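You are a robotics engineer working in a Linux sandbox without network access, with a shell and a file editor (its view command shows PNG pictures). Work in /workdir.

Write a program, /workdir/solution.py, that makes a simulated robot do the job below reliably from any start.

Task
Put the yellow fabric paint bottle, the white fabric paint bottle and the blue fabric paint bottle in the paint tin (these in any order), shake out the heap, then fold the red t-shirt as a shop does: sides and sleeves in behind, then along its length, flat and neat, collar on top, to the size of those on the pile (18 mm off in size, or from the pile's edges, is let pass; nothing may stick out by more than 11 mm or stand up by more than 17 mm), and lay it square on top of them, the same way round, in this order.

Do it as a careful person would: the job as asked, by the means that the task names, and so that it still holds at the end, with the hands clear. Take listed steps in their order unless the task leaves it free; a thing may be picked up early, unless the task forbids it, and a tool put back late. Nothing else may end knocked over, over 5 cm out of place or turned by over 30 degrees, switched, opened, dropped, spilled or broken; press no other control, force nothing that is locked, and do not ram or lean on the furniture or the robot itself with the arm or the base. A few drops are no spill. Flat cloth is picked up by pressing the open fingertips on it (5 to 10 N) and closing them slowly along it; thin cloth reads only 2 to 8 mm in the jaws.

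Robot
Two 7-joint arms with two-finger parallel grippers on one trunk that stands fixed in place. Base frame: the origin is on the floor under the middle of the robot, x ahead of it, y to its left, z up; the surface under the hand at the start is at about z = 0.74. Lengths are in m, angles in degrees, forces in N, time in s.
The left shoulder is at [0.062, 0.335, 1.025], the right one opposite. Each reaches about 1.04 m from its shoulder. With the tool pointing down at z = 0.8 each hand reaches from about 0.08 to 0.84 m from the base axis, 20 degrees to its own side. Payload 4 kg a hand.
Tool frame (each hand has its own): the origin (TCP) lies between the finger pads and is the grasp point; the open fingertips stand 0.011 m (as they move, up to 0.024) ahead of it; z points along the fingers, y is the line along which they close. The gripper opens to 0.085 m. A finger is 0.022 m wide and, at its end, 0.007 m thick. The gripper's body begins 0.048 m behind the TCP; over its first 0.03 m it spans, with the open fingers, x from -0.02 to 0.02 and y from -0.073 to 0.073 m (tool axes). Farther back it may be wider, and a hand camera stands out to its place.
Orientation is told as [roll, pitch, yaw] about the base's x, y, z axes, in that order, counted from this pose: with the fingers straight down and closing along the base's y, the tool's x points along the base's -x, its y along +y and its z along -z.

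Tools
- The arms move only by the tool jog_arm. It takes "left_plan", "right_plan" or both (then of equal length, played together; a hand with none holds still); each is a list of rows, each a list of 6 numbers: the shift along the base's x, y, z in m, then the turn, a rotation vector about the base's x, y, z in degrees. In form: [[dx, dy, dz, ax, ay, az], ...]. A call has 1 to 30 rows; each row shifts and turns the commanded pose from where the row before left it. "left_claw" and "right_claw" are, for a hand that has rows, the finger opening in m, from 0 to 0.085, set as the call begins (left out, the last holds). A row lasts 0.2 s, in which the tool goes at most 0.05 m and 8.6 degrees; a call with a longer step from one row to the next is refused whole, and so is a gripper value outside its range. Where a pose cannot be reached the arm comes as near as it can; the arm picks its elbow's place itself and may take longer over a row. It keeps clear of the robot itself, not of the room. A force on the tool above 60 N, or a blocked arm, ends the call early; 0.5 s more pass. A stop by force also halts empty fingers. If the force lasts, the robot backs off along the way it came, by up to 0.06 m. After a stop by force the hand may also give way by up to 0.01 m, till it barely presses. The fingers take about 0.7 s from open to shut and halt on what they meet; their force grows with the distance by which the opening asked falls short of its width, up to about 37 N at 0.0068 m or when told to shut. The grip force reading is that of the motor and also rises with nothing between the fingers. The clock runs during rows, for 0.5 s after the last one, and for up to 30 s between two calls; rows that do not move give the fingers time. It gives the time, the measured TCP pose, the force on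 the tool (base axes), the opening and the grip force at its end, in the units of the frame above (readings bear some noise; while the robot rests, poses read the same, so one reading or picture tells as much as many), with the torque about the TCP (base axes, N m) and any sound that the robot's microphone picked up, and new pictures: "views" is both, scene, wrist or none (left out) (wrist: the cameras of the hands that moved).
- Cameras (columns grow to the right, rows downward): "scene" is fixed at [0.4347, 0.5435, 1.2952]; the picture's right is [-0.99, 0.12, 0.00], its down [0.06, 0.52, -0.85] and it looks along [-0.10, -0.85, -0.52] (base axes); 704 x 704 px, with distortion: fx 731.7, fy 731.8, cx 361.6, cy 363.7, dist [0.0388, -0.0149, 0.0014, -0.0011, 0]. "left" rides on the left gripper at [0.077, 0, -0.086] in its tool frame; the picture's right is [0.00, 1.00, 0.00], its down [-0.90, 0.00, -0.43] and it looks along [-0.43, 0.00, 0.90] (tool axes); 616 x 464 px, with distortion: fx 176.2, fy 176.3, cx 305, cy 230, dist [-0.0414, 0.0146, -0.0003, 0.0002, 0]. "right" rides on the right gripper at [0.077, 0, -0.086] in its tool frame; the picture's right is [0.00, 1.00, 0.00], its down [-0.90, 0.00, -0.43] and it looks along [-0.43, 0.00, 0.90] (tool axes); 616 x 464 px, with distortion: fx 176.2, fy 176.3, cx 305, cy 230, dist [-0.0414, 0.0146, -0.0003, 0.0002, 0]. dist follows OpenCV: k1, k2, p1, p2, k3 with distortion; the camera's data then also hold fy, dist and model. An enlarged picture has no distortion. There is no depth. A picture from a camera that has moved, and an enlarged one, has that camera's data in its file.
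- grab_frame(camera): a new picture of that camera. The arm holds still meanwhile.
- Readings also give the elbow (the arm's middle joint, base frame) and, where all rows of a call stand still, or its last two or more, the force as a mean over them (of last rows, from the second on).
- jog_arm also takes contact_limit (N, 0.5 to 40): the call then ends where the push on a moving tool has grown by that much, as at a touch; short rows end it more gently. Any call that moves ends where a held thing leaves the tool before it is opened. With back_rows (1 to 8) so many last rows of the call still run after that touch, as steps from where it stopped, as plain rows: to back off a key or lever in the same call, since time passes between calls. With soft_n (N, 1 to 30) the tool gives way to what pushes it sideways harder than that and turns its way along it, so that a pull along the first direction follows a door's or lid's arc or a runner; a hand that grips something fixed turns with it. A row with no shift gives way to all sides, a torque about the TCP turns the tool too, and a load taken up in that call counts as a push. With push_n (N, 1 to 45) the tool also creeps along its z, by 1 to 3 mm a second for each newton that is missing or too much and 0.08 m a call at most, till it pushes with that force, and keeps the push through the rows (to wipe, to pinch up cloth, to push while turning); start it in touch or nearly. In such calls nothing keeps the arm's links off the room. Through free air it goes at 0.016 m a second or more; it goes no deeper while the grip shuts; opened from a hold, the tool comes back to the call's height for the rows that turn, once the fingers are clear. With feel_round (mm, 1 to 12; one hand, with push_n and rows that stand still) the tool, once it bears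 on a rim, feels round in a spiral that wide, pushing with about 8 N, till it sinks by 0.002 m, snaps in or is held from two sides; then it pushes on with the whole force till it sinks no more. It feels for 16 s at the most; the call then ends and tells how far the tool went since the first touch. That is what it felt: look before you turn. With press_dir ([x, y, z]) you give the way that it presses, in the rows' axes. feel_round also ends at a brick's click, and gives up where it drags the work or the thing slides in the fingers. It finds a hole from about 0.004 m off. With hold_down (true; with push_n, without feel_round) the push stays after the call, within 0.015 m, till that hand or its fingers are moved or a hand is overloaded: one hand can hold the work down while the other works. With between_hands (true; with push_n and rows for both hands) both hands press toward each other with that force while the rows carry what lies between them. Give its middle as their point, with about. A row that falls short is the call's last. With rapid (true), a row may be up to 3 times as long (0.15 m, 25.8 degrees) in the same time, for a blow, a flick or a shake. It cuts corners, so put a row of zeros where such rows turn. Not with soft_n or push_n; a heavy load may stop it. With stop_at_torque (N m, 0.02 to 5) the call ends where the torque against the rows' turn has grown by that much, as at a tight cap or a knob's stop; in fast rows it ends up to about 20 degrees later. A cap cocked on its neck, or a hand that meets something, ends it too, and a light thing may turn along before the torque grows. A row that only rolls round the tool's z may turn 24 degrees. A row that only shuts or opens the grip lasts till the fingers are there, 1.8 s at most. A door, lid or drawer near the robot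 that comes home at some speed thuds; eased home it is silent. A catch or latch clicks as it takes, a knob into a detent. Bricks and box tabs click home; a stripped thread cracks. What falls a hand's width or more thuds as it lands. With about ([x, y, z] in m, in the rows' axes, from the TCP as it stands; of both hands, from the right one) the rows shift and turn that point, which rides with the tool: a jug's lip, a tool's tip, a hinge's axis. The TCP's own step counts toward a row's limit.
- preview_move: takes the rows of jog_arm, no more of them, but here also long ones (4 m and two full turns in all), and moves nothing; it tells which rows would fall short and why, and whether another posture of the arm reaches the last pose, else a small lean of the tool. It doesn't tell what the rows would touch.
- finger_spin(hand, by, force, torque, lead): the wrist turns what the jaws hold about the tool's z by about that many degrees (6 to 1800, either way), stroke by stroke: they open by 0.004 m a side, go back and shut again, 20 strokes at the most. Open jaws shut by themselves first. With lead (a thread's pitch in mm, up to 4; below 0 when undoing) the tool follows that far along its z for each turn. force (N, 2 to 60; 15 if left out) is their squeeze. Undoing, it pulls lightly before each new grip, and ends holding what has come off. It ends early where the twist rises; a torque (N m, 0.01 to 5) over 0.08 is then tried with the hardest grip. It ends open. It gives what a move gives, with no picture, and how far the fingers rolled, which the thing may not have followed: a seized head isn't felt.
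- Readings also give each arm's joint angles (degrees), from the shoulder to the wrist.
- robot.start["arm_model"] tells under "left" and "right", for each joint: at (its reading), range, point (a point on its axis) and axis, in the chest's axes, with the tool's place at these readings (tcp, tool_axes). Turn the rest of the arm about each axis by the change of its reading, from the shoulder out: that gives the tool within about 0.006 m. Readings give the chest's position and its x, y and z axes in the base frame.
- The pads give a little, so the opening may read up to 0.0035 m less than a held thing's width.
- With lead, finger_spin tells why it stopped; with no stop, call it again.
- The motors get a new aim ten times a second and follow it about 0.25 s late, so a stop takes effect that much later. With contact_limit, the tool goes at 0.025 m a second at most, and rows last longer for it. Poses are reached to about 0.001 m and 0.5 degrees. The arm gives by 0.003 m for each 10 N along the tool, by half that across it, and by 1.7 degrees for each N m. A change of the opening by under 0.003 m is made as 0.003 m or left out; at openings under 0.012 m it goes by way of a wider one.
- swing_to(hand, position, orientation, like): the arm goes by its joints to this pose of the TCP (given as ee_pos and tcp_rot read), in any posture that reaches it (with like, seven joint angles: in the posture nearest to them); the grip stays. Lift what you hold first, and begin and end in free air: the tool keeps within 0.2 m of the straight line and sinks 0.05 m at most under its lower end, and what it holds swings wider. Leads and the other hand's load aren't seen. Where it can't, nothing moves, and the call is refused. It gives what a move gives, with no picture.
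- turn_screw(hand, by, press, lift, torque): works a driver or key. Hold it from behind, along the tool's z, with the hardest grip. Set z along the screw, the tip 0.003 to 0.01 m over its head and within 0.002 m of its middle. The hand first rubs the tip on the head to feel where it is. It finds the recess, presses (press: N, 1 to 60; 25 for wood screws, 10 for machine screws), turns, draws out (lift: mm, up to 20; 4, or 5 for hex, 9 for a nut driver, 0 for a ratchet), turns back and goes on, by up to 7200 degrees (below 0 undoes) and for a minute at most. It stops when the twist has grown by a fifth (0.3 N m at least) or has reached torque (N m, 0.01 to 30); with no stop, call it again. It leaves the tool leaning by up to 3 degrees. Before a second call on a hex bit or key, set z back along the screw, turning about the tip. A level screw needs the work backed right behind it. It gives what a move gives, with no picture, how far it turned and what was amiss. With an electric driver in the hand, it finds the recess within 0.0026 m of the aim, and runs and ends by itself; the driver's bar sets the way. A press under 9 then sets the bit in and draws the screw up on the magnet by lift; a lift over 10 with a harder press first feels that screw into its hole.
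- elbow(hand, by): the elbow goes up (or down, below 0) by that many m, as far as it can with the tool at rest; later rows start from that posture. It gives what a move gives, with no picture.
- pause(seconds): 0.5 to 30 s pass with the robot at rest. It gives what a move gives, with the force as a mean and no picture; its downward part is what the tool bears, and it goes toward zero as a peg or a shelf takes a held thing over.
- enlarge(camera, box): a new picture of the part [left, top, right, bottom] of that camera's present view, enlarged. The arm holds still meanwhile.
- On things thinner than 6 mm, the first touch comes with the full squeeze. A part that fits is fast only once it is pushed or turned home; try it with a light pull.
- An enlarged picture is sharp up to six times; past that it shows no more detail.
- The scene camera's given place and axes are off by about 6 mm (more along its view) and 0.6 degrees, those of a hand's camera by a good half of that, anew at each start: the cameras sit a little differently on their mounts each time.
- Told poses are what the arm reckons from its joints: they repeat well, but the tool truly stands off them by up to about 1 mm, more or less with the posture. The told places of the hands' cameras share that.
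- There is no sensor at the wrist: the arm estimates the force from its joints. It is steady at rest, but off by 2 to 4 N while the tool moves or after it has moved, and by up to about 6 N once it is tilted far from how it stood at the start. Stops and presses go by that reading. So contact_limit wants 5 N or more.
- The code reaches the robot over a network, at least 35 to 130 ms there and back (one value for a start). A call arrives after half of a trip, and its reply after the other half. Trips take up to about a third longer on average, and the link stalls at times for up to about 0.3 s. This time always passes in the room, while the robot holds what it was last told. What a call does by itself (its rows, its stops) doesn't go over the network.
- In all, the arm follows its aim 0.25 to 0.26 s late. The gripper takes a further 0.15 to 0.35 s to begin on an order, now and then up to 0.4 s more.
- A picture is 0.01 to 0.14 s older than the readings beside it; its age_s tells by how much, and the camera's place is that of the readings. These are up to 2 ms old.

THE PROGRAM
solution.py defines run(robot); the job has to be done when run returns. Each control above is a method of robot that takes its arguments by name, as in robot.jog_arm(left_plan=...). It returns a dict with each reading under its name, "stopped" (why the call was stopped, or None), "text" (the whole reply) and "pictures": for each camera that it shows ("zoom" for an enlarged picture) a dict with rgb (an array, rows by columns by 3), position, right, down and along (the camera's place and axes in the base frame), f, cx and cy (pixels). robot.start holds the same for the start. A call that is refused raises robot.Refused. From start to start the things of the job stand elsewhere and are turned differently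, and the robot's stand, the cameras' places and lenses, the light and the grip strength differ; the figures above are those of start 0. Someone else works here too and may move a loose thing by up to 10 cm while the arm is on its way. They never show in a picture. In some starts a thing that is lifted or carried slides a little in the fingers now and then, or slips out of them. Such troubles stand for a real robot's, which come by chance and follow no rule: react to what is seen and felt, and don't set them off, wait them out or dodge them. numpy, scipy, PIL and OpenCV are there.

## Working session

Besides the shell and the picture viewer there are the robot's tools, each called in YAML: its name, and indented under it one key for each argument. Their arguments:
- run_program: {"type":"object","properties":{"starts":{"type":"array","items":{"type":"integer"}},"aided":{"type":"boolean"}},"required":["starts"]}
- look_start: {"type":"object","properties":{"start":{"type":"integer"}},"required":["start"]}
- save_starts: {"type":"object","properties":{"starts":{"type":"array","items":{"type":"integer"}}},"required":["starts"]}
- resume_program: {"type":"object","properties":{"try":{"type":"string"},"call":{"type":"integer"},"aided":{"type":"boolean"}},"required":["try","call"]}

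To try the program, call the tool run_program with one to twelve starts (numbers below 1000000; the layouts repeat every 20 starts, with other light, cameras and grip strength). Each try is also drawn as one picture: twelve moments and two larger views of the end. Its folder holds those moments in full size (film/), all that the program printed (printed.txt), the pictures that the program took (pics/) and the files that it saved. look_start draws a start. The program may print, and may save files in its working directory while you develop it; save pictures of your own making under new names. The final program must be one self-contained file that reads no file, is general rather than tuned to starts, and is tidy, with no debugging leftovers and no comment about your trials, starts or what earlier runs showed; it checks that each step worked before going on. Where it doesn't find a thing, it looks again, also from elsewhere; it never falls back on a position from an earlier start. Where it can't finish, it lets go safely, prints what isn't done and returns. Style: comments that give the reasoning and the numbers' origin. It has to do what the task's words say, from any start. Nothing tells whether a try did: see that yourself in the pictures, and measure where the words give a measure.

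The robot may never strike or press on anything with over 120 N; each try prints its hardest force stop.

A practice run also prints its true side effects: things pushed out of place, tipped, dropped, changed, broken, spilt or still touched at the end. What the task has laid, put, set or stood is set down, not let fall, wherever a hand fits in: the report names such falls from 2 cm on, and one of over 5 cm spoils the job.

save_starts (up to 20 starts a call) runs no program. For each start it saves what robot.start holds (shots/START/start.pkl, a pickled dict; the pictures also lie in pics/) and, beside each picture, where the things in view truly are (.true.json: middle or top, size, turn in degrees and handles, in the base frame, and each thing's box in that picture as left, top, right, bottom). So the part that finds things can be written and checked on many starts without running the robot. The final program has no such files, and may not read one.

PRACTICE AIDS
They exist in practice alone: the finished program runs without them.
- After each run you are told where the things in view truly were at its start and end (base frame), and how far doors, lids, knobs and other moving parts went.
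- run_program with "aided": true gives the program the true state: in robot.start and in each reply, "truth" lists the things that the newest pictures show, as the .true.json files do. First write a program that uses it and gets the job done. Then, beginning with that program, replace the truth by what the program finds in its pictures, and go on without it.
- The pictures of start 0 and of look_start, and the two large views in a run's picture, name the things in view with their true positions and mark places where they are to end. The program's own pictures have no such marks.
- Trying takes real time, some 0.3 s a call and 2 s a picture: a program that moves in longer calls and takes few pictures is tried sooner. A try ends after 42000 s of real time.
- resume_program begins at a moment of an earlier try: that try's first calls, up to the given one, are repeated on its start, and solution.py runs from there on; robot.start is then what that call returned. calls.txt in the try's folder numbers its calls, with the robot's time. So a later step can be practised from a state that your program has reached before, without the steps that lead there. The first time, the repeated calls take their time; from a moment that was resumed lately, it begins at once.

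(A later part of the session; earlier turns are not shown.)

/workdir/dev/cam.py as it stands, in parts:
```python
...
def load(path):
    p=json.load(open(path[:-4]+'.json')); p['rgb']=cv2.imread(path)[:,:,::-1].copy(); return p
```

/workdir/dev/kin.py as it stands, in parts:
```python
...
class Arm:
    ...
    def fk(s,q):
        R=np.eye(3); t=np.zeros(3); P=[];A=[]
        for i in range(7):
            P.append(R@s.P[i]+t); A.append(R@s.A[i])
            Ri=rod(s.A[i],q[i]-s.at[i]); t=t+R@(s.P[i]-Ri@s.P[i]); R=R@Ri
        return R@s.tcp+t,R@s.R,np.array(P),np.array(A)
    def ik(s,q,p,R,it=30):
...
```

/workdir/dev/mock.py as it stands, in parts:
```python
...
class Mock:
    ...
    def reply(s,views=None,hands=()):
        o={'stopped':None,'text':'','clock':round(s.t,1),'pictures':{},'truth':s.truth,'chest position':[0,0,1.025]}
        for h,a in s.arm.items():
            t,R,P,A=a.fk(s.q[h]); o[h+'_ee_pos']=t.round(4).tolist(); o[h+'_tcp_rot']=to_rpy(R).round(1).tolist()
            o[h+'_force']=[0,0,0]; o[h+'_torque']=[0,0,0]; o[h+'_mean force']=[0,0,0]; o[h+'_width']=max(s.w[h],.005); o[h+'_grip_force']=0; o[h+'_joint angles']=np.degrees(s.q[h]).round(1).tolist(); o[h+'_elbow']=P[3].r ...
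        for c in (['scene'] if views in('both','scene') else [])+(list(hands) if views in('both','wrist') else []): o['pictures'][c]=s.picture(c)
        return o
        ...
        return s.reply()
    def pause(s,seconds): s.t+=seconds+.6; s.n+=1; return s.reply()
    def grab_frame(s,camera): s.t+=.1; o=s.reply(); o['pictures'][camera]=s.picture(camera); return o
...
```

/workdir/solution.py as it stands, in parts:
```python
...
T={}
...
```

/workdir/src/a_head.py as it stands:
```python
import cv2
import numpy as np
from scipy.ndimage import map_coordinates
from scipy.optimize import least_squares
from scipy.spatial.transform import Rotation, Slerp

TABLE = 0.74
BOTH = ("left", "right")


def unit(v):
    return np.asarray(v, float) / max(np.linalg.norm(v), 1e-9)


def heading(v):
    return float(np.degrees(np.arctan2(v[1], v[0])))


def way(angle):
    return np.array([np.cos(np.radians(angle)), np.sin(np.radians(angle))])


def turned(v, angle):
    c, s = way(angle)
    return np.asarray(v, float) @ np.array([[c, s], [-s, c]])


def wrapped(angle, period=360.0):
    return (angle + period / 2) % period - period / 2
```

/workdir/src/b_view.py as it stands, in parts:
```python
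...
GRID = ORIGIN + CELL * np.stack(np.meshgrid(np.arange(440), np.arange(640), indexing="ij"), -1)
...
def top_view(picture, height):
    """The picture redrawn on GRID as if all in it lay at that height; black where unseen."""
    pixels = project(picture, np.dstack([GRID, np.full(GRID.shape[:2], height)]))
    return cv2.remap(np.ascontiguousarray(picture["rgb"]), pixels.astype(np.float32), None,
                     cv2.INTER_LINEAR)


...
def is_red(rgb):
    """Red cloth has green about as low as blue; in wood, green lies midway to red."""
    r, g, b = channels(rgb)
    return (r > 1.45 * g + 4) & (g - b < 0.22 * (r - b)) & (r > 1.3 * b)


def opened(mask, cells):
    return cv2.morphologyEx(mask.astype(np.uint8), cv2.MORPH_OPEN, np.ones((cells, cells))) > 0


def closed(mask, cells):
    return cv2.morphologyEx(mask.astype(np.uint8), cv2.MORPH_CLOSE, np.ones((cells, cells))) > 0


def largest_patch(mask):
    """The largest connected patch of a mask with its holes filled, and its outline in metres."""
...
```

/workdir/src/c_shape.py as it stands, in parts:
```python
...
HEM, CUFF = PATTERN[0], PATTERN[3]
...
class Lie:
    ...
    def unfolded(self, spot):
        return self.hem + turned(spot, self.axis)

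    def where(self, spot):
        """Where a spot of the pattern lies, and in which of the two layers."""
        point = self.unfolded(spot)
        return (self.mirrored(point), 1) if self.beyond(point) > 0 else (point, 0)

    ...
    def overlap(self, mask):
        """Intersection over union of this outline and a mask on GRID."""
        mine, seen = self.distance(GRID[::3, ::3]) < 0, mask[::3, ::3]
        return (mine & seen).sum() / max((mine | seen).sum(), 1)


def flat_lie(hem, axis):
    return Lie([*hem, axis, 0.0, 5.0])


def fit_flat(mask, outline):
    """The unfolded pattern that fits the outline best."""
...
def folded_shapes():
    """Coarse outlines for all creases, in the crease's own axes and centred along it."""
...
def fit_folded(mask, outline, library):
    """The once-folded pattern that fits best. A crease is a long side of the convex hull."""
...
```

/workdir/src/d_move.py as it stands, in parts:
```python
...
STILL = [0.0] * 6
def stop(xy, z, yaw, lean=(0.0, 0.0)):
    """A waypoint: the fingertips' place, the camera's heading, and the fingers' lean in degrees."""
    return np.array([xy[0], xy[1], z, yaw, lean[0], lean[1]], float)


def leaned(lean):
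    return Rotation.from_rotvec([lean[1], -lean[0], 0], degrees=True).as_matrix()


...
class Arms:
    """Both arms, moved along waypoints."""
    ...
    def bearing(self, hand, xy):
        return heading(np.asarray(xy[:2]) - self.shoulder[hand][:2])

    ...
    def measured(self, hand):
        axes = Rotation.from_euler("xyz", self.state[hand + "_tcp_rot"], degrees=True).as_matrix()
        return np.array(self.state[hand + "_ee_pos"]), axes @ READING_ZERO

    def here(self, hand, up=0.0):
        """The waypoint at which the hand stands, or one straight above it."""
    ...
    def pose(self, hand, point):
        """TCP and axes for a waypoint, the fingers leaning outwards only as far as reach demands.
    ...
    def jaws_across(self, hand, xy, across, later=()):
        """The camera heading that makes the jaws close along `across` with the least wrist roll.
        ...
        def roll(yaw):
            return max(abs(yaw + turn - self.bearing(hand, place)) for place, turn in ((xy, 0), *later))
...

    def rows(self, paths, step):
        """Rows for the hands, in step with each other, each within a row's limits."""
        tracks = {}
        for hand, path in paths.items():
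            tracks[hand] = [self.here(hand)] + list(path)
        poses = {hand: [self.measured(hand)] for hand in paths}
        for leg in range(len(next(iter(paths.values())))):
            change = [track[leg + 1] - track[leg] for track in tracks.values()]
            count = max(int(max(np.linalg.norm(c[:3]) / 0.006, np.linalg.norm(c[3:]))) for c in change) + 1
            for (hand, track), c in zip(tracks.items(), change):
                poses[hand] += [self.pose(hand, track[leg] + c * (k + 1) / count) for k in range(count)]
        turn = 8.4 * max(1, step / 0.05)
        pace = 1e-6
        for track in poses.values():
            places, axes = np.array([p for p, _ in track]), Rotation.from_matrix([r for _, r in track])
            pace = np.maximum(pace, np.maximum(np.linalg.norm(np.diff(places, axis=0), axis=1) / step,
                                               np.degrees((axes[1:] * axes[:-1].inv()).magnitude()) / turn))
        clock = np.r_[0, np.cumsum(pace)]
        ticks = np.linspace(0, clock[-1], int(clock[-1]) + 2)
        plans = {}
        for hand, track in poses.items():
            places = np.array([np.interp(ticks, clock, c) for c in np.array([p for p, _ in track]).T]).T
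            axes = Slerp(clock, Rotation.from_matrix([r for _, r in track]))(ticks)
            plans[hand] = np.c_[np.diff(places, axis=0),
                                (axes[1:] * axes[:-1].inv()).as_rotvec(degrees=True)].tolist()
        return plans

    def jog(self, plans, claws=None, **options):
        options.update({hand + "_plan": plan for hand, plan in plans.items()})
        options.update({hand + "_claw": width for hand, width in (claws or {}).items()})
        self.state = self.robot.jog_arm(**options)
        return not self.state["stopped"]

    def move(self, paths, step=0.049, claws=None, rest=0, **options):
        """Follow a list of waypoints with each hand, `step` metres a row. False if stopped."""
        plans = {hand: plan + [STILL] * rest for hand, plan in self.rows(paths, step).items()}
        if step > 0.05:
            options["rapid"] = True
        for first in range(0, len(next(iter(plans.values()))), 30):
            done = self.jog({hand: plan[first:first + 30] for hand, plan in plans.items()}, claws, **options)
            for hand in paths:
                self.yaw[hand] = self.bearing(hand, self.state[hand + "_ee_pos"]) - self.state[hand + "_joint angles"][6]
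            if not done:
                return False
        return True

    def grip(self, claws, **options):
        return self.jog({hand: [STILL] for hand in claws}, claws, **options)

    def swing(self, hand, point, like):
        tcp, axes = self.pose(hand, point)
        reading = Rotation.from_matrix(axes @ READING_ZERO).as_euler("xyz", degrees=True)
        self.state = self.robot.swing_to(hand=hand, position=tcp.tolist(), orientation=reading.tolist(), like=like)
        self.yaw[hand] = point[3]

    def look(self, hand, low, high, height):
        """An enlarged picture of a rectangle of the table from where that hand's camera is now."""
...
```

```bash
cd /workdir; python3 - <<'EOF'
p='src/d_move.py'; s=open(p).read()
a=s.index("        for first in range(0, len(next(iter(plans.values()))), 30):"); b=s.index("    def grip(")
s=s[:a]+'''        for hand, path in paths.items():
            self.yaw[hand] = (self.here(hand)[3] + path[-1][3]) / 2     # within half a turn of any stop
        return all(self.jog({hand: plan[first:first + 30] for hand, plan in plans.items()}, claws, **options)
                   for first in range(0, len(next(iter(plans.values()))), 30))

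'''+s[b:]
open(p,'w').write(s)
EOF
cat > dev/dbg.py <<'EOF'
import os,time,traceback
class Spy:
    """Logs every call with the true shirt."""
    def __init__(s,robot):
        s.r=robot; s.start=robot.start; s.Refused=robot.Refused; s.t0=time.time(); s.f=open('log.txt','a'); s.n=0; s.T={}; s.sh=None; s.bottles=[]; s.note(robot.start)
    def say(s,*a): print(*a,file=s.f,flush=True)
    def note(s,o):
        tr=o.get('truth') or []
        b=[t for t in tr if t['name']=='fabric paint bottle']
        if len(b)==3: s.bottles=b
        for t in tr:
            if 'centre' in t: s.T[t['name']]=t
            if t['name']=='red t-shirt':
                k=(t['own_corners'],t['neck'],t['lies_open'],t['top_z'])
                if k!=s.sh: s.sh=k; s.say('      shirt',*k,{a:b for a,b in t.items() if a not in('own_corners','neck','lies_open','top_z','name','box','corners','centre')} or '')
    def __getattr__(s,name):
        def call(**kw):
            o=getattr(s.r,name)(**kw); s.n+=1
            if name in('enlarge','grab_frame'): s.say('%d %s %s'%(s.n,name,kw['camera']))
            else:
                hs=[h for h in BOTH if h+'_plan' in kw or kw.get('hand')==h] or BOTH
                s.say('%d %s t=%.1f real=%.0f'%(s.n,name[:5],o['clock'],time.time()-s.t0),{k:v for k,v in kw.items() if k in('push_n','contact_limit','left_claw','right_claw')} or '',(o['stopped'] or '')[:110],
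                  *[f"| {h[0]} {np.round(o[h+'_ee_pos'],3).tolist()} F{o[h+'_force']} w{o[h+'_width']}" for h in hs],*[l for l in o['text'].split('\n') if (':' not in l and l) or 'reach' in l or 'sound' in l])
            s.note(o); return o
        return call
EOF
cat > dev/w3.py <<'EOF'
PARK={'left':stop((0.50,0.20),1.0,-15),'right':stop((0.52,-0.33),1.15,0,(5,0))}
SIDE={'left':1,'right':-1}
def park(A,claw=0.085):
    A.move({h:[A.here(h,0.08),PARK[h]] for h in BOTH},step=0.09,claws={h:claw for h in BOTH},rest=1)
def survey(A,z=0.745):
    p=A.look('right',(0.25,-0.70),(0.86,0.02),z); v=top_view(p,z)
    m,ol=largest_patch(closed(opened(is_red(v),2),3)); return v,m,ol
def closeup(A,low,high,z=0.75): A.look('right',low,high,z); A.robot.grab_frame(camera='scene')
def pinch(A,G,w,z=TABLE,views=None):
    A.move({h:[stop(c,z+0.07,y),stop(c,z+0.008,y)] for h,(c,y) in G.items()},claws={h:w for h in G},**({'views':views} if views else {}))
    A.jog({h:[STILL]*3 for h in G},push_n=7)
    A.grip({h:0 for h in G},push_n=7,views='both')
def release(A,hands,w=0.04):
    A.grip({h:w for h in hands},views='both')
    P={}
    for h in hands:
        q=A.here(h); q[:3]-=0.06*A.measured(h)[1][:,2]; P[h]=[q]
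    A.move(P)
def shake(A,hands,a=0.08):
    A.jog({h:[[0,0,-a,0,0,0],STILL,[0,0,a,0,0,0],STILL,STILL] for h in hands},rapid=True)
def bottles(A,R):
    tin=R.T['paint tin']; ty=tin['yaw']; tc=np.array(tin['centre'][:2])
    for i,p in enumerate(sorted([t['centre'] for t in R.bottles])):
        q=tc+way(ty)*0.04*(i-1)
        A.move({'left':[stop(p,0.846,ty),stop(p,0.766,ty)]},claws={'left':0.06}); A.grip({'left':0.026})
        A.move({'left':[stop(p,0.816,ty),stop(q,0.816,ty),stop(q,0.766,ty)]}); A.grip({'left':0.046}); A.move({'left':[stop(q,0.846,ty)]})
def rim(c,a): return stop(np.array(c)+0.133*way(a+90),0.747,a)
def take_rim(A,c,a):
    q=rim(c,a); A.move({'right':[q+[0,0,0.10,0,0,0],q+[0,0,0.015,0,0,0]]},claws={'right':0.022},step=0.049); A.move({'right':[q]},contact_limit=8); A.grip({'right':0})
def drop_rim(A):
    A.grip({'right':0.022}); A.move({'right':[A.here('right',0.11)]})
def arc(c,a0,a1): return [rim(c,a) for a in np.linspace(a0,a1,19)]
def line(A,mid,psi,L,z,yaws,psi0,dz=0,lean=(0,0)):
    return {h:stop(np.array(mid)+SIDE[h]*L/2*way(psi),z-SIDE[h]*dz/2,yaws[h]+psi-psi0,lean) for h in BOTH}
def follow(A,stops,**kw): return A.move({h:[s[h] for s in stops] for h in BOTH},**kw)
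def held(A):
    l,r=A.here('left'),A.here('right'); d=(l-r)[:2]
    return (l+r)[:2]/2,heading(d),np.linalg.norm((l-r)[:3]),{'left':l[3],'right':r[3]}
AXIS=5; HEMAT=np.array([0.325,-0.345])
def side_lay(A,R,hem,cuff,out,dz,drag,shk):
    psi0=heading(hem-cuff); goal=flat_lie(HEMAT,AXIS)
    h1,c1=goal.unfolded(HEM*[1,-1]+[0.018,0.014]),goal.unfolded(CUFF*[1,-1]+[-0.012,0.022]); psi1=heading(h1-c1)%360
    if psi0<-90: psi0+=360
    G={'left':(hem,A.jaws_across('left',hem,psi0+90,[(h1,psi1-psi0)])),'right':(cuff,A.jaws_across('right',cuff,psi0+90,[(c1,psi1-psi0)]))}
    pinch(A,G,0.045)
    m,_,L,Y=held(A); L=min(L,0.335); R.say('side hold',L,psi0,psi1,Y)
    end=(h1+c1)/2; back=way(psi1-90); S=lambda *a,**k:line(A,a[0],a[1],L,a[2],Y,psi0,**k)
    top=end+back*(0.50+drag)
    follow(A,[S(m,psi0,0.86),S((m+top)/2,(psi0*2+psi1)/3,1.12),S(top,psi1,1.30,dz=dz)],step=0.06,rest=3,views='both')
    if shk: shake(A,BOTH,0.06); R.grab_frame(camera='scene')
    follow(A,[S(end+back*0.47,psi1,1.22,dz=dz),S(end+back*0.25,psi1,0.98,dz=dz/2)],views='both')
    follow(A,[S(end+back*0.05,psi1,0.79),S(end,psi1,0.753)],views='both')
    release(A,BOTH); park(A)
def hem_lay(A,R,lie):
    P={h:lie.unfolded([0.018,SIDE[h]*0.155]) for h in BOTH}
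    pinch(A,{h:(P[h],A.jaws_across(h,P[h],lie.axis)) for h in BOTH},0.045)
    m,psi0,L,Y=held(A); S=lambda *a:line(A,a[0],90+AXIS,L,a[1],Y,psi0); end=HEMAT+0.018*way(AXIS)
    follow(A,[S(m+[0.05,0],0.9),S(end+0.46*way(AXIS),1.25)],step=0.06,rest=3,views='both')
    follow(A,[S(end+0.43*way(AXIS),1.17),S(end+0.05*way(AXIS),0.79),S(end,0.753)],views='both')
    release(A,BOTH); park(A)
def fold_over(A,T,z,lean):
    P={}
    for h in T:
        a=A.here(h); d=T[h]-a[:2]; n=np.linalg.norm(d); l=-unit(d)*lean[h]
        P[h]=[stop(a[:2]+0.15*d,TABLE+0.012+0.2*n,a[3]),stop(a[:2]+d/2,TABLE+0.012+0.42*n,a[3],l/2),stop(a[:2]+0.85*d,z+0.18*n,a[3],l),stop(T[h],z,a[3],l)]
    A.move(P,step=0.035,views='both'); release(A,list(T),0.03)
def side_fold(A,R,lie,sg,w,lean):
    inn=w/2-0.003; across=lie.axis+90
    S={'left':np.array([0.016,sg*(0.172-inn)]),'right':np.array([0.338,sg*(0.268-inn)])}
    G={h:(lie.unfolded(S[h]),A.jaws_across(h,lie.unfolded(S[h]),across)) for h in BOTH}
    pinch(A,G,w)
    slide=w/4
    fold_over(A,{h:lie.unfolded([S[h][0],2*sg*(0.105+slide)-S[h][1]]) for h in BOTH},TABLE+0.014,{'left':lean if sg<0 else 0,'right':lean}); park(A)
def box(ol,axis):
    (cx,cy),(a,b),t=cv2.minAreaRect(ol.astype(np.float32)); t2=axis+wrapped(t-axis,90); q=turned(ol,-t2); lo,hi=q.min(0),q.max(0)
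    return turned((lo+hi)/2,t2),t2,hi-lo
def run(robot,S=None):
    S=int(os.getcwd().split('start')[-1]) if S is None else S
    R=Spy(robot)
    try: job(R,S)
    except Exception: R.say(traceback.format_exc()); raise
def job(R,S):
    dz,drag,shk,again,w,lean={0:(0,0.02,0,0,0.04,35),1:(0.04,0.02,0,0,0.04,0),2:(0,0.07,0,0,0.03,35),3:(0.04,0.02,0,1,0.04,35),4:(0,0.02,1,1,0.03,0),5:(0.08,0.04,1,0,0.05,35)}[S]
    A=Arms(R); lib=folded_shapes()
    A.swing('left',stop((0.44,0.0),0.98,-20),[30,20,0,90,0,50,0]); R.grab_frame(camera='left'); A.look('left',(0.25,-0.18),(0.66,0.18),0.76)
    A.swing('right',stop((0.45,-0.68),1.05,0),[0,25,0,85,0,70,0]); R.grab_frame(camera='right'); A.look('right',(0.22,-0.92),(0.66,-0.46),0.76)
    bottles(A,R); A.move({'left':[PARK['left']]})
    t=R.T['shirt tray']; home=(np.array(t['centre'][:2]),t['yaw']+90); aside=np.array([0.41,-0.855])
    take_rim(A,*home); A.move({'right':[rim(aside,0)]},step=0.035); drop_rim(A)
    park(A); survey(A); sh=R.T['red t-shirt']; c=np.array(sh['own_corners'][2][:2]); d=np.array(sh['centre'][:2])-c; c=c+0.02*unit(d)
    pinch(A,{'right':(c,A.jaws_across('right',c,heading(d)+90))},0.05); y=A.here('right')[3]
    A.move({'right':[A.here('right',0.15),stop((0.68,-0.05),1.39,y)],'left':[A.here('left'),stop((0.5,0.3),1.05,-15)]},step=0.08,rest=2,views='both')
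    A.move({'right':[stop((0.68,-0.05),1.30,y),stop((0.55,-0.62),0.84,y)],'left':[A.here('left'),stop((0.60,-0.05),0.98,-35,(12,-10))]},views='both')
    p=A.look('left',(0.45,-0.4),(0.85,0.1),0.745); m,ol=largest_patch(opened(is_red(top_view(p,0.745)),3))
    r=A.here('right'); t=ol[np.linalg.norm(ol-r[:2],axis=1).argmax()]; P=GRID[m]; c=P[np.linalg.norm(P-t,axis=1)<0.04].mean(0); R.say('tail',t,c)
    pinch(A,{'left':(c,A.jaws_across('left',c,heading(c-r[:2])+90))},0.05)
    m,psi0,L,Y=held(A); L=min(L,0.53); S_=lambda *a:line(A,(a[0],-0.37),90,L,a[1],Y,psi0)
    follow(A,[line(A,m,psi0,L*0.97,1.0,Y,psi0),S_(0.36,1.2)],step=0.07,rest=1); shake(A,BOTH)
    follow(A,[S_(0.40,1.12),S_(0.72,0.81),S_(0.76,0.756)],views='both'); release(A,BOTH); park(A)
    v,m,ol=survey(A); lie=fit_folded(m,ol,lib); R.say('fit',lie.numbers.round(3),lie.overlap(m))
    sg=max((1,-1),key=lambda s:lie.where(HEM*[1,s])[0][1]); P=GRID[m]
    def grasp(spot,inner):
        q=lie.where(spot)[0]; i=lie.where(inner)[0]; near=P[np.linalg.norm(P-q,axis=1)<0.07]
        t=near[(near@unit(q-i)).argmax()] if len(near) else q
        return P[np.linalg.norm(P-t,axis=1)<0.04].mean(0)
    hem,cuff=grasp(HEM*[1,sg],np.array([0.1,sg*0.15])),grasp(CUFF*[1,sg],np.array([0.33,sg*0.2])); R.say('grasp',hem,cuff)
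    side_lay(A,R,hem,cuff,None,dz,drag,shk)
    v,m,ol=survey(A); lie=fit_flat(m,ol); R.say('flat',lie.numbers.round(3),lie.overlap(m)); closeup(A,(0.28,-0.62),(0.6,-0.1))
    if abs(lie.axis-AXIS)>25: return
    if again:
        hem_lay(A,R,lie); v,m,ol=survey(A); lie=fit_flat(m,ol); R.say('flat',lie.numbers.round(3),lie.overlap(m))
        if abs(lie.axis-AXIS)>25: return
    side_fold(A,R,lie,-1,w,lean); v,m,ol=survey(A); q=turned(ol-lie.hem,-lie.axis)
    body=q[(q[:,0]>0.04)&(q[:,0]<0.22)]; shift=np.median(body[body[:,1]>0,1])-0.174; R.say('after right fold: left edge shift',shift,'right edge',np.median(body[body[:,1]<0,1]))
    lie=flat_lie(lie.unfolded([0,shift]),lie.axis)
    side_fold(A,R,lie,1,w,lean); v,m,ol=survey(A); c,ax,size=box(ol,lie.axis); R.say('strip',c,ax,size); closeup(A,c-[0.26,0.15],c+[0.26,0.15])
    inn=w/2-0.003; F=lambda a,b:c+turned([a,b],ax)
    G={h:(F(-size[0]/2+0.004+inn,SIDE[h]*0.078),) for h in BOTH}
    pinch(A,{h:(G[h][0],ax-90) for h in BOTH},w)
    fold_over(A,{h:F(size[0]/2-0.025-inn-w/2,SIDE[h]*0.078) for h in BOTH},TABLE+0.025,{'left':0,'right':0}); park(A)
    v,m,ol=survey(A,0.75); c,ax,size=box(ol,ax); R.say('packet',c,ax,size); closeup(A,c-0.16,c+0.16)
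    turnat=np.array([0.44,-0.79]); dock=np.array([min(0.37,c[0]-size[0]/2-0.19),-0.335])
    take_rim(A,aside,0); A.move({'right':arc(turnat,0,-180)+[rim((dock[0],-0.68),-180),rim(dock,-180)]},step=0.04); drop_rim(A); park(A)
    survey(A,0.787); g=R.T['folded green t-shirt']; gc=np.array(g['centre'][:2]); ga=wrapped(g['yaw']-90,180); R.say('pile',gc,ga,g['yaw'])
    F=lambda a,b:c+turned([a,b],ax)
    pinch(A,{h:(F(-size[0]/2+0.002+inn,SIDE[h]*0.078),ax-90) for h in BOTH},w,z=TABLE+0.015)
    m,psi0,L,Y=held(A); S_=lambda a,z,l=0:line(A,gc+a*way(ga),ga+90,L,z,Y,psi0)
    follow(A,[line(A,m+[0.03,0],psi0,L,0.86,Y,psi0),line(A,m,psi0,L,1.04,Y,psi0),S_(-0.13,1.04)],step=0.04,rest=4,views='both')
    follow(A,[S_(-0.125,1.0),S_(0.07,0.83),S_(0.122-0.02,0.80)],step=0.03,views='both'); release(A,BOTH,0.035); park(A)
    v,m,ol=survey(A,0.80); R.say('laid',*box(ol,ga)); closeup(A,gc-0.17,gc+0.17,0.8)
    take_rim(A,dock,-180); A.move({'right':[rim((dock[0],-0.68),-180)]+arc(turnat,-180,home[1])+[rim(*home)]},step=0.035); drop_rim(A)
    A.move({'right':[stop(home[0],1.05,0)]}); closeup(A,home[0]-0.18,home[0]+0.18,0.8)
EOF
cat src/a_head.py src/b_view.py src/c_shape.py src/d_move.py dev/dbg.py dev/w3.py > solution.py
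cat > /tmp/t3.py <<'EOF'
import sys,os; sys.path[:0]=['/workdir','/workdir/dev']; os.chdir('/tmp')
from mock import *; import solution as so, cv2
from cam import load
def poly(P):
    m=np.zeros(so.GRID.shape[:2],np.uint8); cv2.fillPoly(m,[np.round((np.array(P)-so.ORIGIN)[:,::-1]/so.CELL).astype(np.int32)],1); return m>0
for S in map(int,sys.argv[1:]):
    m=Mock(1); th={}
    for f in('1/pics/000_right','0/pics/000_left'):
        for t in json.load(open(f'/workdir/shots/{f}.true.json'))['things']: th[t['name'],'centre' in t,t['centre'][0] if 'bottle' in t['name'] else 0]=t
    m.truth=m.start['truth']=list(th.values())
    L=so.flat_lie(so.HEMAT,5); rect=lambda a,b:poly(L.unfolded(np.array([[a,-.105],[b,-.105],[b,.105],[a,.105]])))
    D=np.roll(so.is_red(so.top_view(load('/workdir/runs/005_start2/pics/023_zoom.png'),0.745)),(-15,-35),(0,1)); T=poly(L.unfolded(so.PATTERN))
    seq=[T,poly([[.68,-.07],[.6,-.3],[.66,-.3]]),D,T]+([T] if S in(3,4) else [])+[T,rect(0,.47),rect(.235,.47),rect(.235,.47),rect(.235,.47)]
    def red(v):
        if len(seq)==2: th['folded green t-shirt',True,0].update(centre=[0.36,-0.335,0.777],yaw=90)
        return seq.pop(0)
    old=so.is_red; so.is_red=red; print('start',S); so.run(m,S); so.is_red=old
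EOF
python3 /tmp/t3.py 3 | cut -c1-170 | tail -n +18
```

```text
  #17 t=36.6 rows=3 err=0.000 v=0 clr=0.078 leftgrip-table l[33, 70, -10, 39, 11, 62, 64]
  #18 t=38.4 rows=1 err=0.000 v=0 clr=0.078 leftgrip-table l[33, 70, -10, 39, 11, 62, 64]
  #19 t=41.0 rows=10 err=0.000 v=39 clr=0.145 leftgrip-table l[50, 25, -12, 43, 6, 102, 32] r[-62, 15, -26, 58, 7, 103, 148]
  #20 t=42.6 rows=5 err=0.000 v=100 clr=0.157 leftfore-post l[50, 25, -12, 43, 6, 102, 32] r[-62, 15, -26, 58, 7, 103, 148]
  #21 t=45.8 rows=13 err=0.000 v=46 clr=0.073 leftgrip-table l[29, 71, -8, 38, 10, 48, 54] r[-28, 72, -20, 34, 20, 65, 125]
  #22 t=47.6 rows=1 err=0.000 v=0 clr=0.073 leftgrip-table l[29, 71, -8, 38, 10, 48, 54] r[-28, 72, -20, 34, 20, 65, 125]
  #23 t=48.6 rows=2 err=0.000 v=22 clr=0.101 leftgrip-table l[29, 63, -9, 46, 10, 48, 54] r[-29, 66, -20, 36, 20, 69, 125]
  #24 t=51.2 rows=10 err=0.000 v=87 clr=0.209 leftgrip-table l[20, 22, 6, 84, -2, 75, 1] r[-4, 17, -6, 63, 2, 95, -1]
  #25 t=56.1 rows=21 err=0.000 v=42 clr=0.066 leftgrip-table l[26, 73, -19, 38, 22, 49, 116] r[23, 37, 14, 117, -18, 28, -151]
  #26 t=57.3 rows=3 err=0.000 v=0 clr=0.066 leftgrip-table l[26, 73, -19, 38, 22, 49, 116] r[23, 37, 14, 117, -18, 28, -151]
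  #27 t=59.1 rows=1 err=0.000 v=0 clr=0.066 leftgrip-table l[26, 73, -19, 38, 22, 49, 116] r[23, 37, 14, 117, -18, 28, -151]
  #28 t=64.1 rows=22 err=0.000 v=66 clr=0.072 Lcam-Rbox l[37, 18, -2, 40, 1, 102, -27] r[19, 30, -3, 37, 2, 57, -33]
!!#29 t=66.7 rows=10 err=0.000 v=24 clr=0.013 Lfore-Rupper l[58, 50, -3, 39, 2, 83, -48] r[0, 50, -2, 36, 2, 87, -13]
!!#30 t=68.9 rows=8 err=0.000 v=48 clr=0.003 Lfore-Rupper l[70, 73, -1, 39, 2, 33, -60] r[-22, 64, -2, 49, 2, 67, 8]
  #31 t=70.7 rows=1 err=0.000 v=0 clr=0.029 Lfore-Rupper l[70, 73, -1, 39, 2, 33, -60] r[-22, 64, -2, 49, 2, 67, 8]
  #32 t=71.7 rows=2 err=0.000 v=36 clr=0.027 Lfore-Rupper l[70, 63, -2, 52, 2, 30, -60] r[-22, 60, -2, 46, 2, 74, 8]
!!#33 t=74.3 rows=10 err=0.000 v=68 clr=0.009 Lwrist-Rupper l[13, 22, -5, 83, 2, 75, -3] r[-6, 17, -9, 63, 3, 95, -2]
  #34 t=77.6 rows=12 err=0.000 v=45 clr=0.087 leftgrip-table l[52, 55, -20, 74, 20, 54, 9] r[-24, 33, 7, 126, -11, 21, -45]
  #35 t=78.8 rows=3 err=0.000 v=0 clr=0.087 leftgrip-table l[52, 55, -20, 74, 20, 54, 9] r[-24, 33, 7, 126, -11, 21, -45]
  #36 t=80.6 rows=1 err=0.000 v=0 clr=0.087 leftgrip-table l[52, 55, -20, 74, 20, 54, 9] r[-24, 33, 7, 126, -11, 21, -45]
  #37 t=84.2 rows=15 err=0.000 v=95 clr=0.138 Lcam-Rbox l[26, 42, -23, 37, 23, 42, 43] r[-6, 33, 12, 37, -10, 65, -72]
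  #38 t=87.8 rows=15 err=0.000 v=78 clr=0.092 rightgrip-table l[52, 55, -20, 74, 20, 54, 9] r[-25, 33, 7, 126, -10, 22, -45]
  #39 t=89.6 rows=1 err=0.000 v=0 clr=0.092 rightgrip-table l[52, 55, -20, 74, 20, 54, 9] r[-25, 33, 7, 126, -10, 22, -45]
  #40 t=90.6 rows=2 err=0.000 v=29 clr=0.122 rightgrip-table l[52, 50, -21, 72, 18, 61, 10] r[-22, 24, 10, 124, -7, 33, -48]
  #41 t=92.8 rows=8 err=0.000 v=81 clr=0.140 Lcam-Rbox l[13, 22, -5, 83, 2, 75, -3] r[-5, 17, -8, 63, 2, 95, -2]
!!#42 t=96.9 rows=17 err=0.000 v=58 clr=0.014 Lfore-Rupper l[70, 73, -1, 39, 2, 34, -76] r[-22, 65, -4, 49, 4, 67, 24]
  #43 t=98.1 rows=3 err=0.000 v=0 clr=0.031 Lfore-Rupper l[70, 73, -1, 39, 2, 34, -76] r[-22, 65, -4, 49, 4, 67, 24]
  #44 t=99.9 rows=1 err=0.000 v=0 clr=0.031 Lfore-Rupper l[70, 73, -1, 39, 2, 34, -76] r[-22, 65, -4, 49, 4, 67, 24]
!!#45 t=102.7 rows=11 err=0.000 v=61 clr=-0.010 Lfore-Rupper l[57, 63, -14, 66, -4, 20, -62] r[27, 63, 14, 64, 23, 65, -27]
!!#46 t=104.5 rows=1 err=0.000 v=0 clr=-0.010 Lfore-Rupper l[57, 63, -14, 66, -4, 20, -62] r[27, 63, 14, 64, 23, 65, -27]
!!#47 t=105.5 rows=2 err=0.000 v=22 clr=-0.019 Lfore-Rupper l[55, 55, -16, 74, -4, 20, -62] r[30, 61, 14, 60, 23, 73, -26]
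!!#48 t=107.9 rows=9 err=0.000 v=49 clr=-0.042 Lfore-Rupper l[5, 23, -16, 83, 6, 75, -7] r[5, 17, 8, 64, -2, 95, 2]
!!#49 t=110.8 rows=11 err=0.000 v=40 clr=-0.025 Lfore-Rupper l[57, 54, -10, 75, 11, 52, -75] r[26, 60, 3, 59, -3, 61, -18]
!!#50 t=112.0 rows=3 err=0.000 v=0 clr=-0.008 Lfore-Rupper l[57, 54, -10, 75, 11, 52, -75] r[26, 60, 3, 59, -3, 61, -18]
!!#51 t=113.8 rows=1 err=0.000 v=0 clr=-0.008 Lfore-Rupper l[57, 54, -10, 75, 11, 52, -75] r[26, 60, 3, 59, -3, 61, -18]
!!#52 t=116.6 rows=11 err=0.000 v=33 clr=-0.001 Lfore-Rupper l[61, 63, -10, 52, 10, 65, -75] r[-23, 67, -14, 55, -21, 73, 30]
  #53 t=118.4 rows=1 err=0.000 v=0 clr=0.052 rightgrip-table l[61, 63, -10, 52, 10, 65, -75] r[-23, 67, -14, 55, -21, 73, 30]
  #54 t=119.4 rows=2 err=0.000 v=21 clr=0.070 Lfore-Rupper l[61, 59, -11, 49, 10, 72, -75] r[-25, 65, -13, 49, -20, 81, 29]
  #55 t=121.6 rows=8 err=0.000 v=87 clr=0.079 Lwrist-Rupper l[6, 23, -15, 83, 6, 75, -7] r[-5, 17, -7, 63, 2, 95, -2]
!!#56 t=124.9 rows=12 err=0.000 v=53 clr=-0.014 Lcam-Rbox l[55, 65, -27, 53, 27, 67, 7] r[-13, 31, 5, 133, -10, 16, -58]
!!#57 t=126.1 rows=3 err=0.000 v=0 clr=-0.014 Lcam-Rbox l[55, 65, -27, 53, 27, 67, 7] r[-13, 31, 5, 133, -10, 16, -58]
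!!#58 t=127.9 rows=1 err=0.000 v=0 clr=-0.014 Lcam-Rbox l[55, 65, -27, 53, 27, 67, 7] r[-13, 31, 5, 133, -10, 16, -58]
!!#59 t=131.5 rows=15 err=0.000 v=40 clr=-0.014 Lcam-Rbox l[33, 74, -26, 38, 33, 40, 32] r[-2, 66, 10, 42, -10, 72, -76]
  #60 t=133.3 rows=1 err=0.000 v=0 clr=0.049 Lcam-Rbox l[33, 74, -26, 38, 33, 40, 32] r[-2, 66, 10, 42, -10, 72, -76]
  #61 t=134.3 rows=2 err=0.000 v=33 clr=0.065 Lcam-Rbox l[31, 65, -25, 50, 34, 38, 28] r[-2, 63, 10, 38, -9, 80, -77]
  #62 t=136.5 rows=8 err=0.000 v=64 clr=0.078 Lcam-Rbox l[3, 23, -19, 83, 8, 75, -8] r[-5, 17, -7, 63, 2, 95, -2]
  #63 t=140.0 rows=13 err=0.000 v=34 clr=0.101 rightgrip-table r[-47, 46, 3, 89, -3, 45, 50]
  #64 t=140.8 rows=1 err=0.000 v=9 clr=0.086 rightgrip-table r[-47, 47, 3, 89, -3, 43, 51]
  #65 t=142.6 rows=1 err=0.000 v=0 clr=0.086 rightgrip-table r[-47, 47, 3, 89, -3, 43, 51]
  #66 t=149.2 rows=30 err=0.000 v=82 clr=0.082 rightgrip-table r[-28, 48, 37, 99, -39, 46, -97]
  #67 t=151.0 rows=6 err=0.000 v=31 clr=0.086 rightgrip-table r[1, 37, 34, 128, -46, 28, -110]
  #68 t=152.8 rows=1 err=0.000 v=0 clr=0.086 rightgrip-table r[1, 37, 34, 128, -46, 28, -110]
  #69 t=154.0 rows=3 err=0.000 v=36 clr=0.123 rightgrip-table r[15, 23, 52, 122, -26, 46, -127]
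  #70 t=157.4 rows=14 err=0.000 v=69 clr=0.179 rightcam-upper l[3, 23, -19, 83, 8, 75, -8] r[16, 17, 25, 64, -8, 95, 7]
!!#71 t=160.5 rows=12 err=0.000 v=48 clr=0.011 Lcam-Rbox l[41, 71, -27, 38, 29, 62, 26] r[12, 50, 35, 89, -34, 52, -51]
!!#72 t=161.7 rows=3 err=0.000 v=0 clr=0.011 Lcam-Rbox l[41, 71, -27, 38, 29, 62, 26] r[12, 50, 35, 89, -34, 52, -51]
!!#73 t=163.5 rows=1 err=0.000 v=0 clr=0.011 Lcam-Rbox l[41, 71, -27, 38, 29, 62, 26] r[12, 50, 35, 89, -34, 52, -51]
!!#74 t=168.1 rows=20 err=0.000 v=42 clr=-0.011 Lcam-Rbox l[64, 46, -32, 38, 23, 98, 7] r[30, -24, 34, 117, 13, 83, -90]
!!#75 t=171.1 rows=12 err=0.000 v=40 clr=-0.014 Lcam-Rbox l[48, 67, -29, 38, 28, 74, 24] r[16, 36, 41, 112, -34, 44, -46]
!!#76 t=172.9 rows=1 err=0.000 v=0 clr=-0.007 Lcam-Rbox l[48, 67, -29, 38, 28, 74, 24] r[16, 36, 41, 112, -34, 44, -46]
!!#77 t=173.9 rows=2 err=0.000 v=22 clr=-0.004 Lcam-Rbox l[47, 62, -30, 38, 27, 78, 24] r[20, 30, 46, 109, -27, 53, -51]
!!#78 t=176.1 rows=8 err=0.000 v=65 clr=0.011 Lcam-Rbox l[4, 23, -19, 83, 7, 75, -8] r[21, 18, 33, 64, -10, 96, 9]
  #79 t=181.8 rows=24 err=0.000 v=49 clr=0.101 rightgrip-table r[11, 39, 50, 127, -53, 38, -102]
  #80 t=182.6 rows=1 err=0.000 v=17 clr=0.086 rightgrip-table r[9, 41, 48, 128, -56, 36, -99]
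  #81 t=184.4 rows=1 err=0.000 v=0 clr=0.086 rightgrip-table r[9, 41, 48, 128, -56, 36, -99]
  #82 t=191.0 rows=30 err=0.000 v=63 clr=0.082 rightgrip-table r[-23, 58, 30, 70, -30, 59, 9]
  #83 t=193.8 rows=11 err=0.000 v=41 clr=0.086 rightgrip-table r[-28, 38, 11, 113, -14, 30, 69]
  #84 t=195.6 rows=1 err=0.000 v=0 clr=0.086 rightgrip-table r[-28, 38, 11, 113, -14, 30, 69]
  #85 t=196.8 rows=3 err=0.000 v=31 clr=0.123 rightgrip-table r[-24, 26, 16, 107, -9, 48, 65]
  #86 t=198.4 rows=5 err=0.000 v=60 clr=0.207 rightwrist-upper r[-32, 31, 23, 61, -12, 90, 52]
```

```bash
cd /workdir; python3 - <<'EOF'
p='dev/mock.py'; s=open(p).read()
s=s.replace("    def pause(","""    def elbow(s,hand,by):
        a=s.arm[hand]; q=s.q[hand]; p,R=a.fk(q)[:2]
        for _ in range(12):
            g=q.copy(); g[2]*=0.7; q,e=a.ik(g,p,R)
        s.q[hand]=q; s.t+=2; s.n+=1
        if s.verbose: print('  elbow',hand,np.degrees(q).round())
        return s.reply()
    def pause(""")
open(p,'w').write(s)
p='src/d_move.py'; s=open(p).read()
s=s.replace("    def rows(self",'''    def level_lean(self, hand, xy, yaw, least=0):
        """A lean about the jaws' own line, so that both fingertips meet the table together."""
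        outwards = way(yaw) * np.sign(way(yaw) @ way(self.bearing(hand, xy)))
        for size in range(least, 56, 2):
            point = stop(xy, TABLE + 0.01, yaw, size * outwards)
            if abs(self.pose(hand, point)[1][2, 1]) < 0.02:
                break
        return point[4:]

    def rows(self''')
open(p,'w').write(s)
p='dev/w3.py'; s=open(p).read()
a=s.index("def park("); b=s.index("def survey(")
s=s[:a]+'''def park(A,claw=0.085):
    l=A.here('left',0.03); l[1]=max(l[1],-0.12)
    A.move({'left':[l,PARK['left']],'right':[A.here('right',0.08),PARK['right']]},step=0.09,claws={h:claw for h in BOTH},rest=1)
    for h in BOTH:
        if abs(A.state[h+'_joint angles'][2])>15: A.state=A.robot.elbow(hand=h,by=0.1); A.robot.say(A.state[h+'_joint angles'])
'''+s[b:]
a=s.index("def pinch("); b=s.index("    A.jog({h:[STILL]*3")
s=s[:a]+'''def pinch(A,G,w,z=TABLE,lean={}):
    P={}
    for h,(c,y) in G.items():
        l=lean[h] if h in lean else A.level_lean(h,c,y)
        f=leaned(l)[:,2]*-1; z0=z+0.008+0.011*np.sin(np.radians(np.linalg.norm(l)))
        via=stop(c,z+0.12,y,l)
        if h=='left': via[1]=max(via[1],-0.12)
        P[h]=[via,stop(c,z0+0.05,y,l),stop(c,z0,y,l)]
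    A.move(P,claws={h:w for h in G})
'''+s[b:]
s=s.replace("def line(A,mid,psi,L,z,yaws,psi0,dz=0,lean=(0,0)):","def line(A,mid,psi,L,z,yaws,psi0,dz=0,lean={}):").replace("yaws[h]+psi-psi0,lean)","yaws[h]+psi-psi0,lean.get(h,(0,0)))")
s=s.replace("G={'left':(hem,A.jaws_across('left',hem,psi0+90,[(h1,psi1-psi0)])),'right':(cuff,A.jaws_across('right',cuff,psi0+90,[(c1,psi1-psi0)]))}",
 "G={'left':(hem,A.bearing('left',hem)),'right':(cuff,A.jaws_across('right',cuff,psi0+90,[(c1,psi1-psi0)]))}")
s=s.replace("S(end+back*0.47,psi1,1.22,dz=dz),S(end+back*0.25,psi1,0.98,dz=dz/2)]","S(end+back*0.47,psi1,1.22,dz=dz,lean=LL),S(end+back*0.25,psi1,0.98,dz=dz/2,lean=LL)]").replace("[S(end+back*0.05,psi1,0.79),S(end,psi1,0.753)],views='both')\n    release(A,BOTH); park(A)\ndef hem","[S(end+back*0.05,psi1,0.79,lean=LL),S(end,psi1,0.757,lean=LL)],views='both')\n    release(A,BOTH); park(A)\ndef hem")
s=s.replace("    top=end+back","    LL={'left':55*way(-75)}\n    top=end+back")
s=s.replace("l=-unit(d)*lean[h]\n","l=a[4:] if lean.get(h) is None else -unit(d)*lean[h]\n").replace("TABLE+0.012+0.2*n,a[3]),","TABLE+0.012+0.2*n,a[3],a[4:]),").replace("a[3],l/2)","a[3],(l+a[4:])/2)")
a=s.index("def side_fold("); b=s.index("def box(")
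s=s[:a]+'''def side_fold(A,R,lie,sg,w,lean):
    inn=w/2-0.003; across=lie.axis+90; slide=w/4; cuff=np.array([0.338,sg*(0.268-inn)])
    if sg<0:
        S={'left':np.array([inn+0.002,-0.156]),'right':cuff}; P={h:lie.unfolded(S[h]) for h in BOTH}
        y=A.bearing('left',P['left'])
        pinch(A,{'left':(P['left'],y),'right':(P['right'],A.jaws_across('right',P['right'],across))},w,lean={'left':A.level_lean('left',P['left'],y,44)})
        sl={'left':0,'right':slide}; L={'left':62,'right':lean}
    else:
        S={'right':np.array([0.016,0.172-inn]),'left':cuff}; P={h:lie.unfolded(S[h]) for h in BOTH}
        pinch(A,{h:(P[h],A.jaws_across(h,P[h],across)) for h in BOTH},w)
        sl={'left':slide,'right':slide}; L={'right':lean}
    fold_over(A,{h:lie.unfolded([S[h][0],2*sg*(0.105+sl[h])-S[h][1]]) for h in BOTH},TABLE+0.016,L); park(A)
'''+s[b:]
s=s.replace("pinch(A,{h:(G[h][0],ax-90) for h in BOTH},w)","LE={'left':28*way(ax-90),'right':10*way(ax+90)}\n    pinch(A,{h:(G[h][0],ax-90) for h in BOTH},w,lean=LE)").replace("TABLE+0.025,{'left':0,'right':0})","TABLE+0.025,{})")
s=s.replace("w,z=TABLE+0.015)","w,z=TABLE+0.015,lean=LE)").replace("ga+90,L,z,Y,psi0)","ga+90,L,z,Y,psi0,lean=LE)").replace("psi0,L,0.86,Y,psi0),line(A,m,psi0,L,1.04,Y,psi0)","psi0,L,0.86,Y,psi0,lean=LE),line(A,m,psi0,L,1.04,Y,psi0,lean=LE)")
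s=s.replace("pinch(A,{'left':(c,A.jaws_across('left',c,heading(c-r[:2])+90))},0.05)","pinch(A,{'left':(c,A.bearing('left',c))},0.05)")
open(p,'w').write(s)
EOF
cat src/a_head.py src/b_view.py src/c_shape.py src/d_move.py dev/dbg.py dev/w3.py > solution.py; python3 /tmp/t3.py 0 | cut -c1-170 | grep -v 'rows=[13] ' | tail -n +6
```

```text
  #7 t=14.2 rows=5 err=0.000 v=27 clr=0.086 rightgrip-table r[-44, 47, 7, 89, -7, 44, 54]
  #10 t=19.2 rows=7 err=0.000 v=61 clr=0.210 rightwrist-upper l[20, 22, 6, 84, -2, 75, 1] r[-2, 17, -2, 63, 1, 95, 0]
  #11 t=22.7 rows=14 err=0.000 v=38 clr=0.087 rightgrip-table r[-3, 40, -15, 111, 18, 32, 70]
  #14 t=28.7 rows=12 err=0.000 v=93 clr=0.161 rightgrip-table l[10, 18, 9, 80, -3, 82, 14] r[13, 22, -24, 36, 15, 70, 66]
  #15 t=32.9 rows=18 err=0.000 v=42 clr=0.179 rightgrip-table l[34, 38, 0, 62, -2, 65, 1] r[-40, 46, -19, 74, 15, 62, 115]
  #16 t=34.8 rows=6 err=0.000 v=61 clr=0.086 leftgrip-table l[36, 69, 1, 39, -2, 61, 1]
  #19 t=40.4 rows=10 err=0.000 v=40 clr=0.143 leftfore-post l[56, 24, 2, 43, -1, 101, -32] r[-61, 15, -24, 58, 7, 103, 149]
  #20 t=42.0 rows=5 err=0.000 v=100 clr=0.143 leftfore-post l[56, 24, 2, 43, -1, 101, -32] r[-61, 15, -24, 58, 7, 103, 149]
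  #21 t=45.2 rows=13 err=0.000 v=46 clr=0.085 leftgrip-table l[32, 70, 3, 39, -4, 48, -8] r[-28, 72, -18, 34, 19, 65, 126]
  #23 t=48.0 rows=2 err=0.000 v=22 clr=0.113 leftgrip-table l[33, 62, 3, 46, -3, 48, -7] r[-29, 66, -19, 36, 19, 69, 126]
  #24 t=50.6 rows=10 err=0.000 v=87 clr=0.171 leftgrip-table l[19, 22, 5, 84, -2, 75, 0] r[-3, 17, -5, 63, 1, 95, -1]
  #25 t=55.5 rows=21 err=0.000 v=44 clr=0.080 leftgrip-table l[32, 71, 1, 38, -2, 47, 1] r[22, 37, 13, 116, -16, 28, -153]
  #28 t=63.5 rows=22 err=0.000 v=64 clr=0.113 Lgrip-Rbox l[51, 17, 24, 38, -11, 103, -146] r[18, 32, -5, 37, 4, 59, -33]
  #29 t=66.5 rows=12 err=0.000 v=71 clr=0.132 Lbox-Rfore l[55, 29, 8, 107, -108, 25, -65] r[-1, 51, -4, 35, 3, 88, -13]
!!#30 t=68.5 rows=7 err=0.000 v=51 clr=0.018 leftcam-table l[74, 69, 11, 68, -140, 16, -53] r[-22, 64, -4, 48, 4, 68, 7]
  #32 t=71.3 rows=2 err=0.000 v=37 clr=0.035 leftcam-table l[77, 61, 16, 82, -144, 23, -50] r[-22, 60, -4, 45, 4, 75, 8]
  #33 t=74.7 rows=14 err=0.000 v=97 clr=0.033 leftupper-post l[48, 26, 50, 85, -20, 78, 18] r[-7, 17, -11, 63, 4, 95, -3]
  elbow left [20. 22.  5. 84. -2. 75.  1.]
!!#35 t=81.2 rows=18 err=0.000 v=85 clr=0.010 leftupper-post l[80, 70, 24, 58, -62, 17, 45] r[-23, 65, -7, 49, 7, 67, 22]
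  #38 t=87.0 rows=11 err=0.000 v=124 clr=0.022 leftupper-post l[26, 88, -63, 90, -12, -26, 71] r[26, 63, 11, 64, 26, 66, -29]
  #40 t=89.8 rows=2 err=0.000 v=29 clr=0.048 leftbox-table l[19, 84, -64, 101, -12, -30, 70] r[29, 60, 10, 60, 25, 74, -28]
  #41 t=92.2 rows=9 err=0.000 v=131 clr=0.074 leftbox-table l[9, 22, -10, 83, 4, 75, -5] r[3, 17, 4, 63, -1, 95, 1]
  #42 t=94.9 rows=10 err=0.000 v=58 clr=0.086 leftgrip-table l[33, 69, -4, 38, 4, 71, -40] r[25, 32, -3, 133, 6, 16, -29]
  #45 t=100.7 rows=11 err=0.000 v=73 clr=0.054 rightgrip-table l[47, 74, -2, 39, 4, 29, -55] r[-54, 51, -42, 130, 0, 23, 24]
  #47 t=103.5 rows=2 err=0.000 v=40 clr=0.079 rightgrip-table l[47, 64, -2, 53, 4, 25, -55] r[-62, 45, -47, 126, -1, 37, 26]
  #48 t=105.7 rows=8 err=0.000 v=86 clr=0.115 leftgrip-table l[1, 24, -23, 83, 9, 76, -10] r[-29, 23, -49, 62, 19, 97, -14]
  elbow left [15. 22. -2. 83.  1. 75. -2.]
  elbow right [-3. 17. -4. 63.  1. 95. -1.]
  #51 t=113.6 rows=15 err=0.000 v=45 clr=0.072 Lcam-Rbox l[48, 51, -17, 92, -1, 13, 30] r[-22, 33, 6, 128, -27, 26, -33]
  #54 t=120.2 rows=15 err=0.000 v=41 clr=0.072 Lcam-Rbox l[24, 76, -27, 37, -2, 38, 63] r[-6, 69, 12, 37, -21, 78, -69]
  #56 t=123.0 rows=2 err=0.000 v=33 clr=0.100 leftgrip-table l[19, 68, -28, 49, -3, 36, 63] r[-7, 64, 12, 36, -21, 82, -69]
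  #57 t=125.2 rows=8 err=0.000 v=63 clr=0.156 leftgrip-table l[16, 22, 0, 83, 0, 75, -1] r[-1, 17, -1, 63, 0, 95, 0]
  #58 t=128.7 rows=13 err=0.000 v=34 clr=0.101 rightgrip-table r[-44, 46, 7, 89, -7, 45, 54]
  #61 t=137.9 rows=30 err=0.000 v=82 clr=0.082 rightgrip-table r[-25, 50, 41, 99, -42, 48, -94]
  #62 t=139.7 rows=6 err=0.000 v=31 clr=0.086 rightgrip-table r[4, 38, 39, 128, -49, 30, -106]
  #65 t=146.1 rows=14 err=0.000 v=65 clr=0.179 rightcam-upper l[16, 22, 0, 84, 0, 75, -1] r[19, 17, 30, 64, -9, 96, 8]
  elbow right [ 1. 17.  2. 63. -1. 95.  1.]
  #67 t=151.8 rows=15 err=0.000 v=34 clr=0.072 Lcam-Rbox l[32, 65, -22, 55, -1, 42, 48] r[-5, 49, 15, 85, -25, 54, -53]
  #70 t=159.4 rows=20 err=0.000 v=47 clr=0.072 Lcam-Rbox l[56, 23, -21, 83, 4, 48, 15] r[-8, -13, 24, 115, -3, 83, -59]
  #71 t=162.4 rows=12 err=0.000 v=28 clr=0.072 Lcam-Rbox l[35, 55, -24, 75, 5, 30, 40] r[-6, 35, 19, 108, -27, 47, -48]
  #73 t=165.2 rows=2 err=0.000 v=24 clr=0.091 Lcam-Rbox l[32, 48, -26, 78, 4, 34, 41] r[-6, 29, 21, 104, -23, 56, -51]
  #74 t=167.6 rows=9 err=0.000 v=56 clr=0.192 Lcam-Rbox l[12, 22, -6, 83, 2, 75, -3] r[4, 17, 6, 63, -2, 95, 2]
  #75 t=173.3 rows=24 err=0.000 v=43 clr=0.101 rightgrip-table r[-5, 33, 27, 127, -32, 27, -123]
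  #78 t=182.5 rows=30 err=0.000 v=63 clr=0.082 rightgrip-table r[-35, 56, 6, 69, -6, 55, -6]
  #79 t=185.3 rows=11 err=0.000 v=38 clr=0.086 rightgrip-table r[-43, 39, -11, 112, 14, 30, 43]
  #82 t=189.9 rows=5 err=0.000 v=60 clr=0.207 rightwrist-upper r[-49, 31, -10, 60, 5, 90, 40]
```

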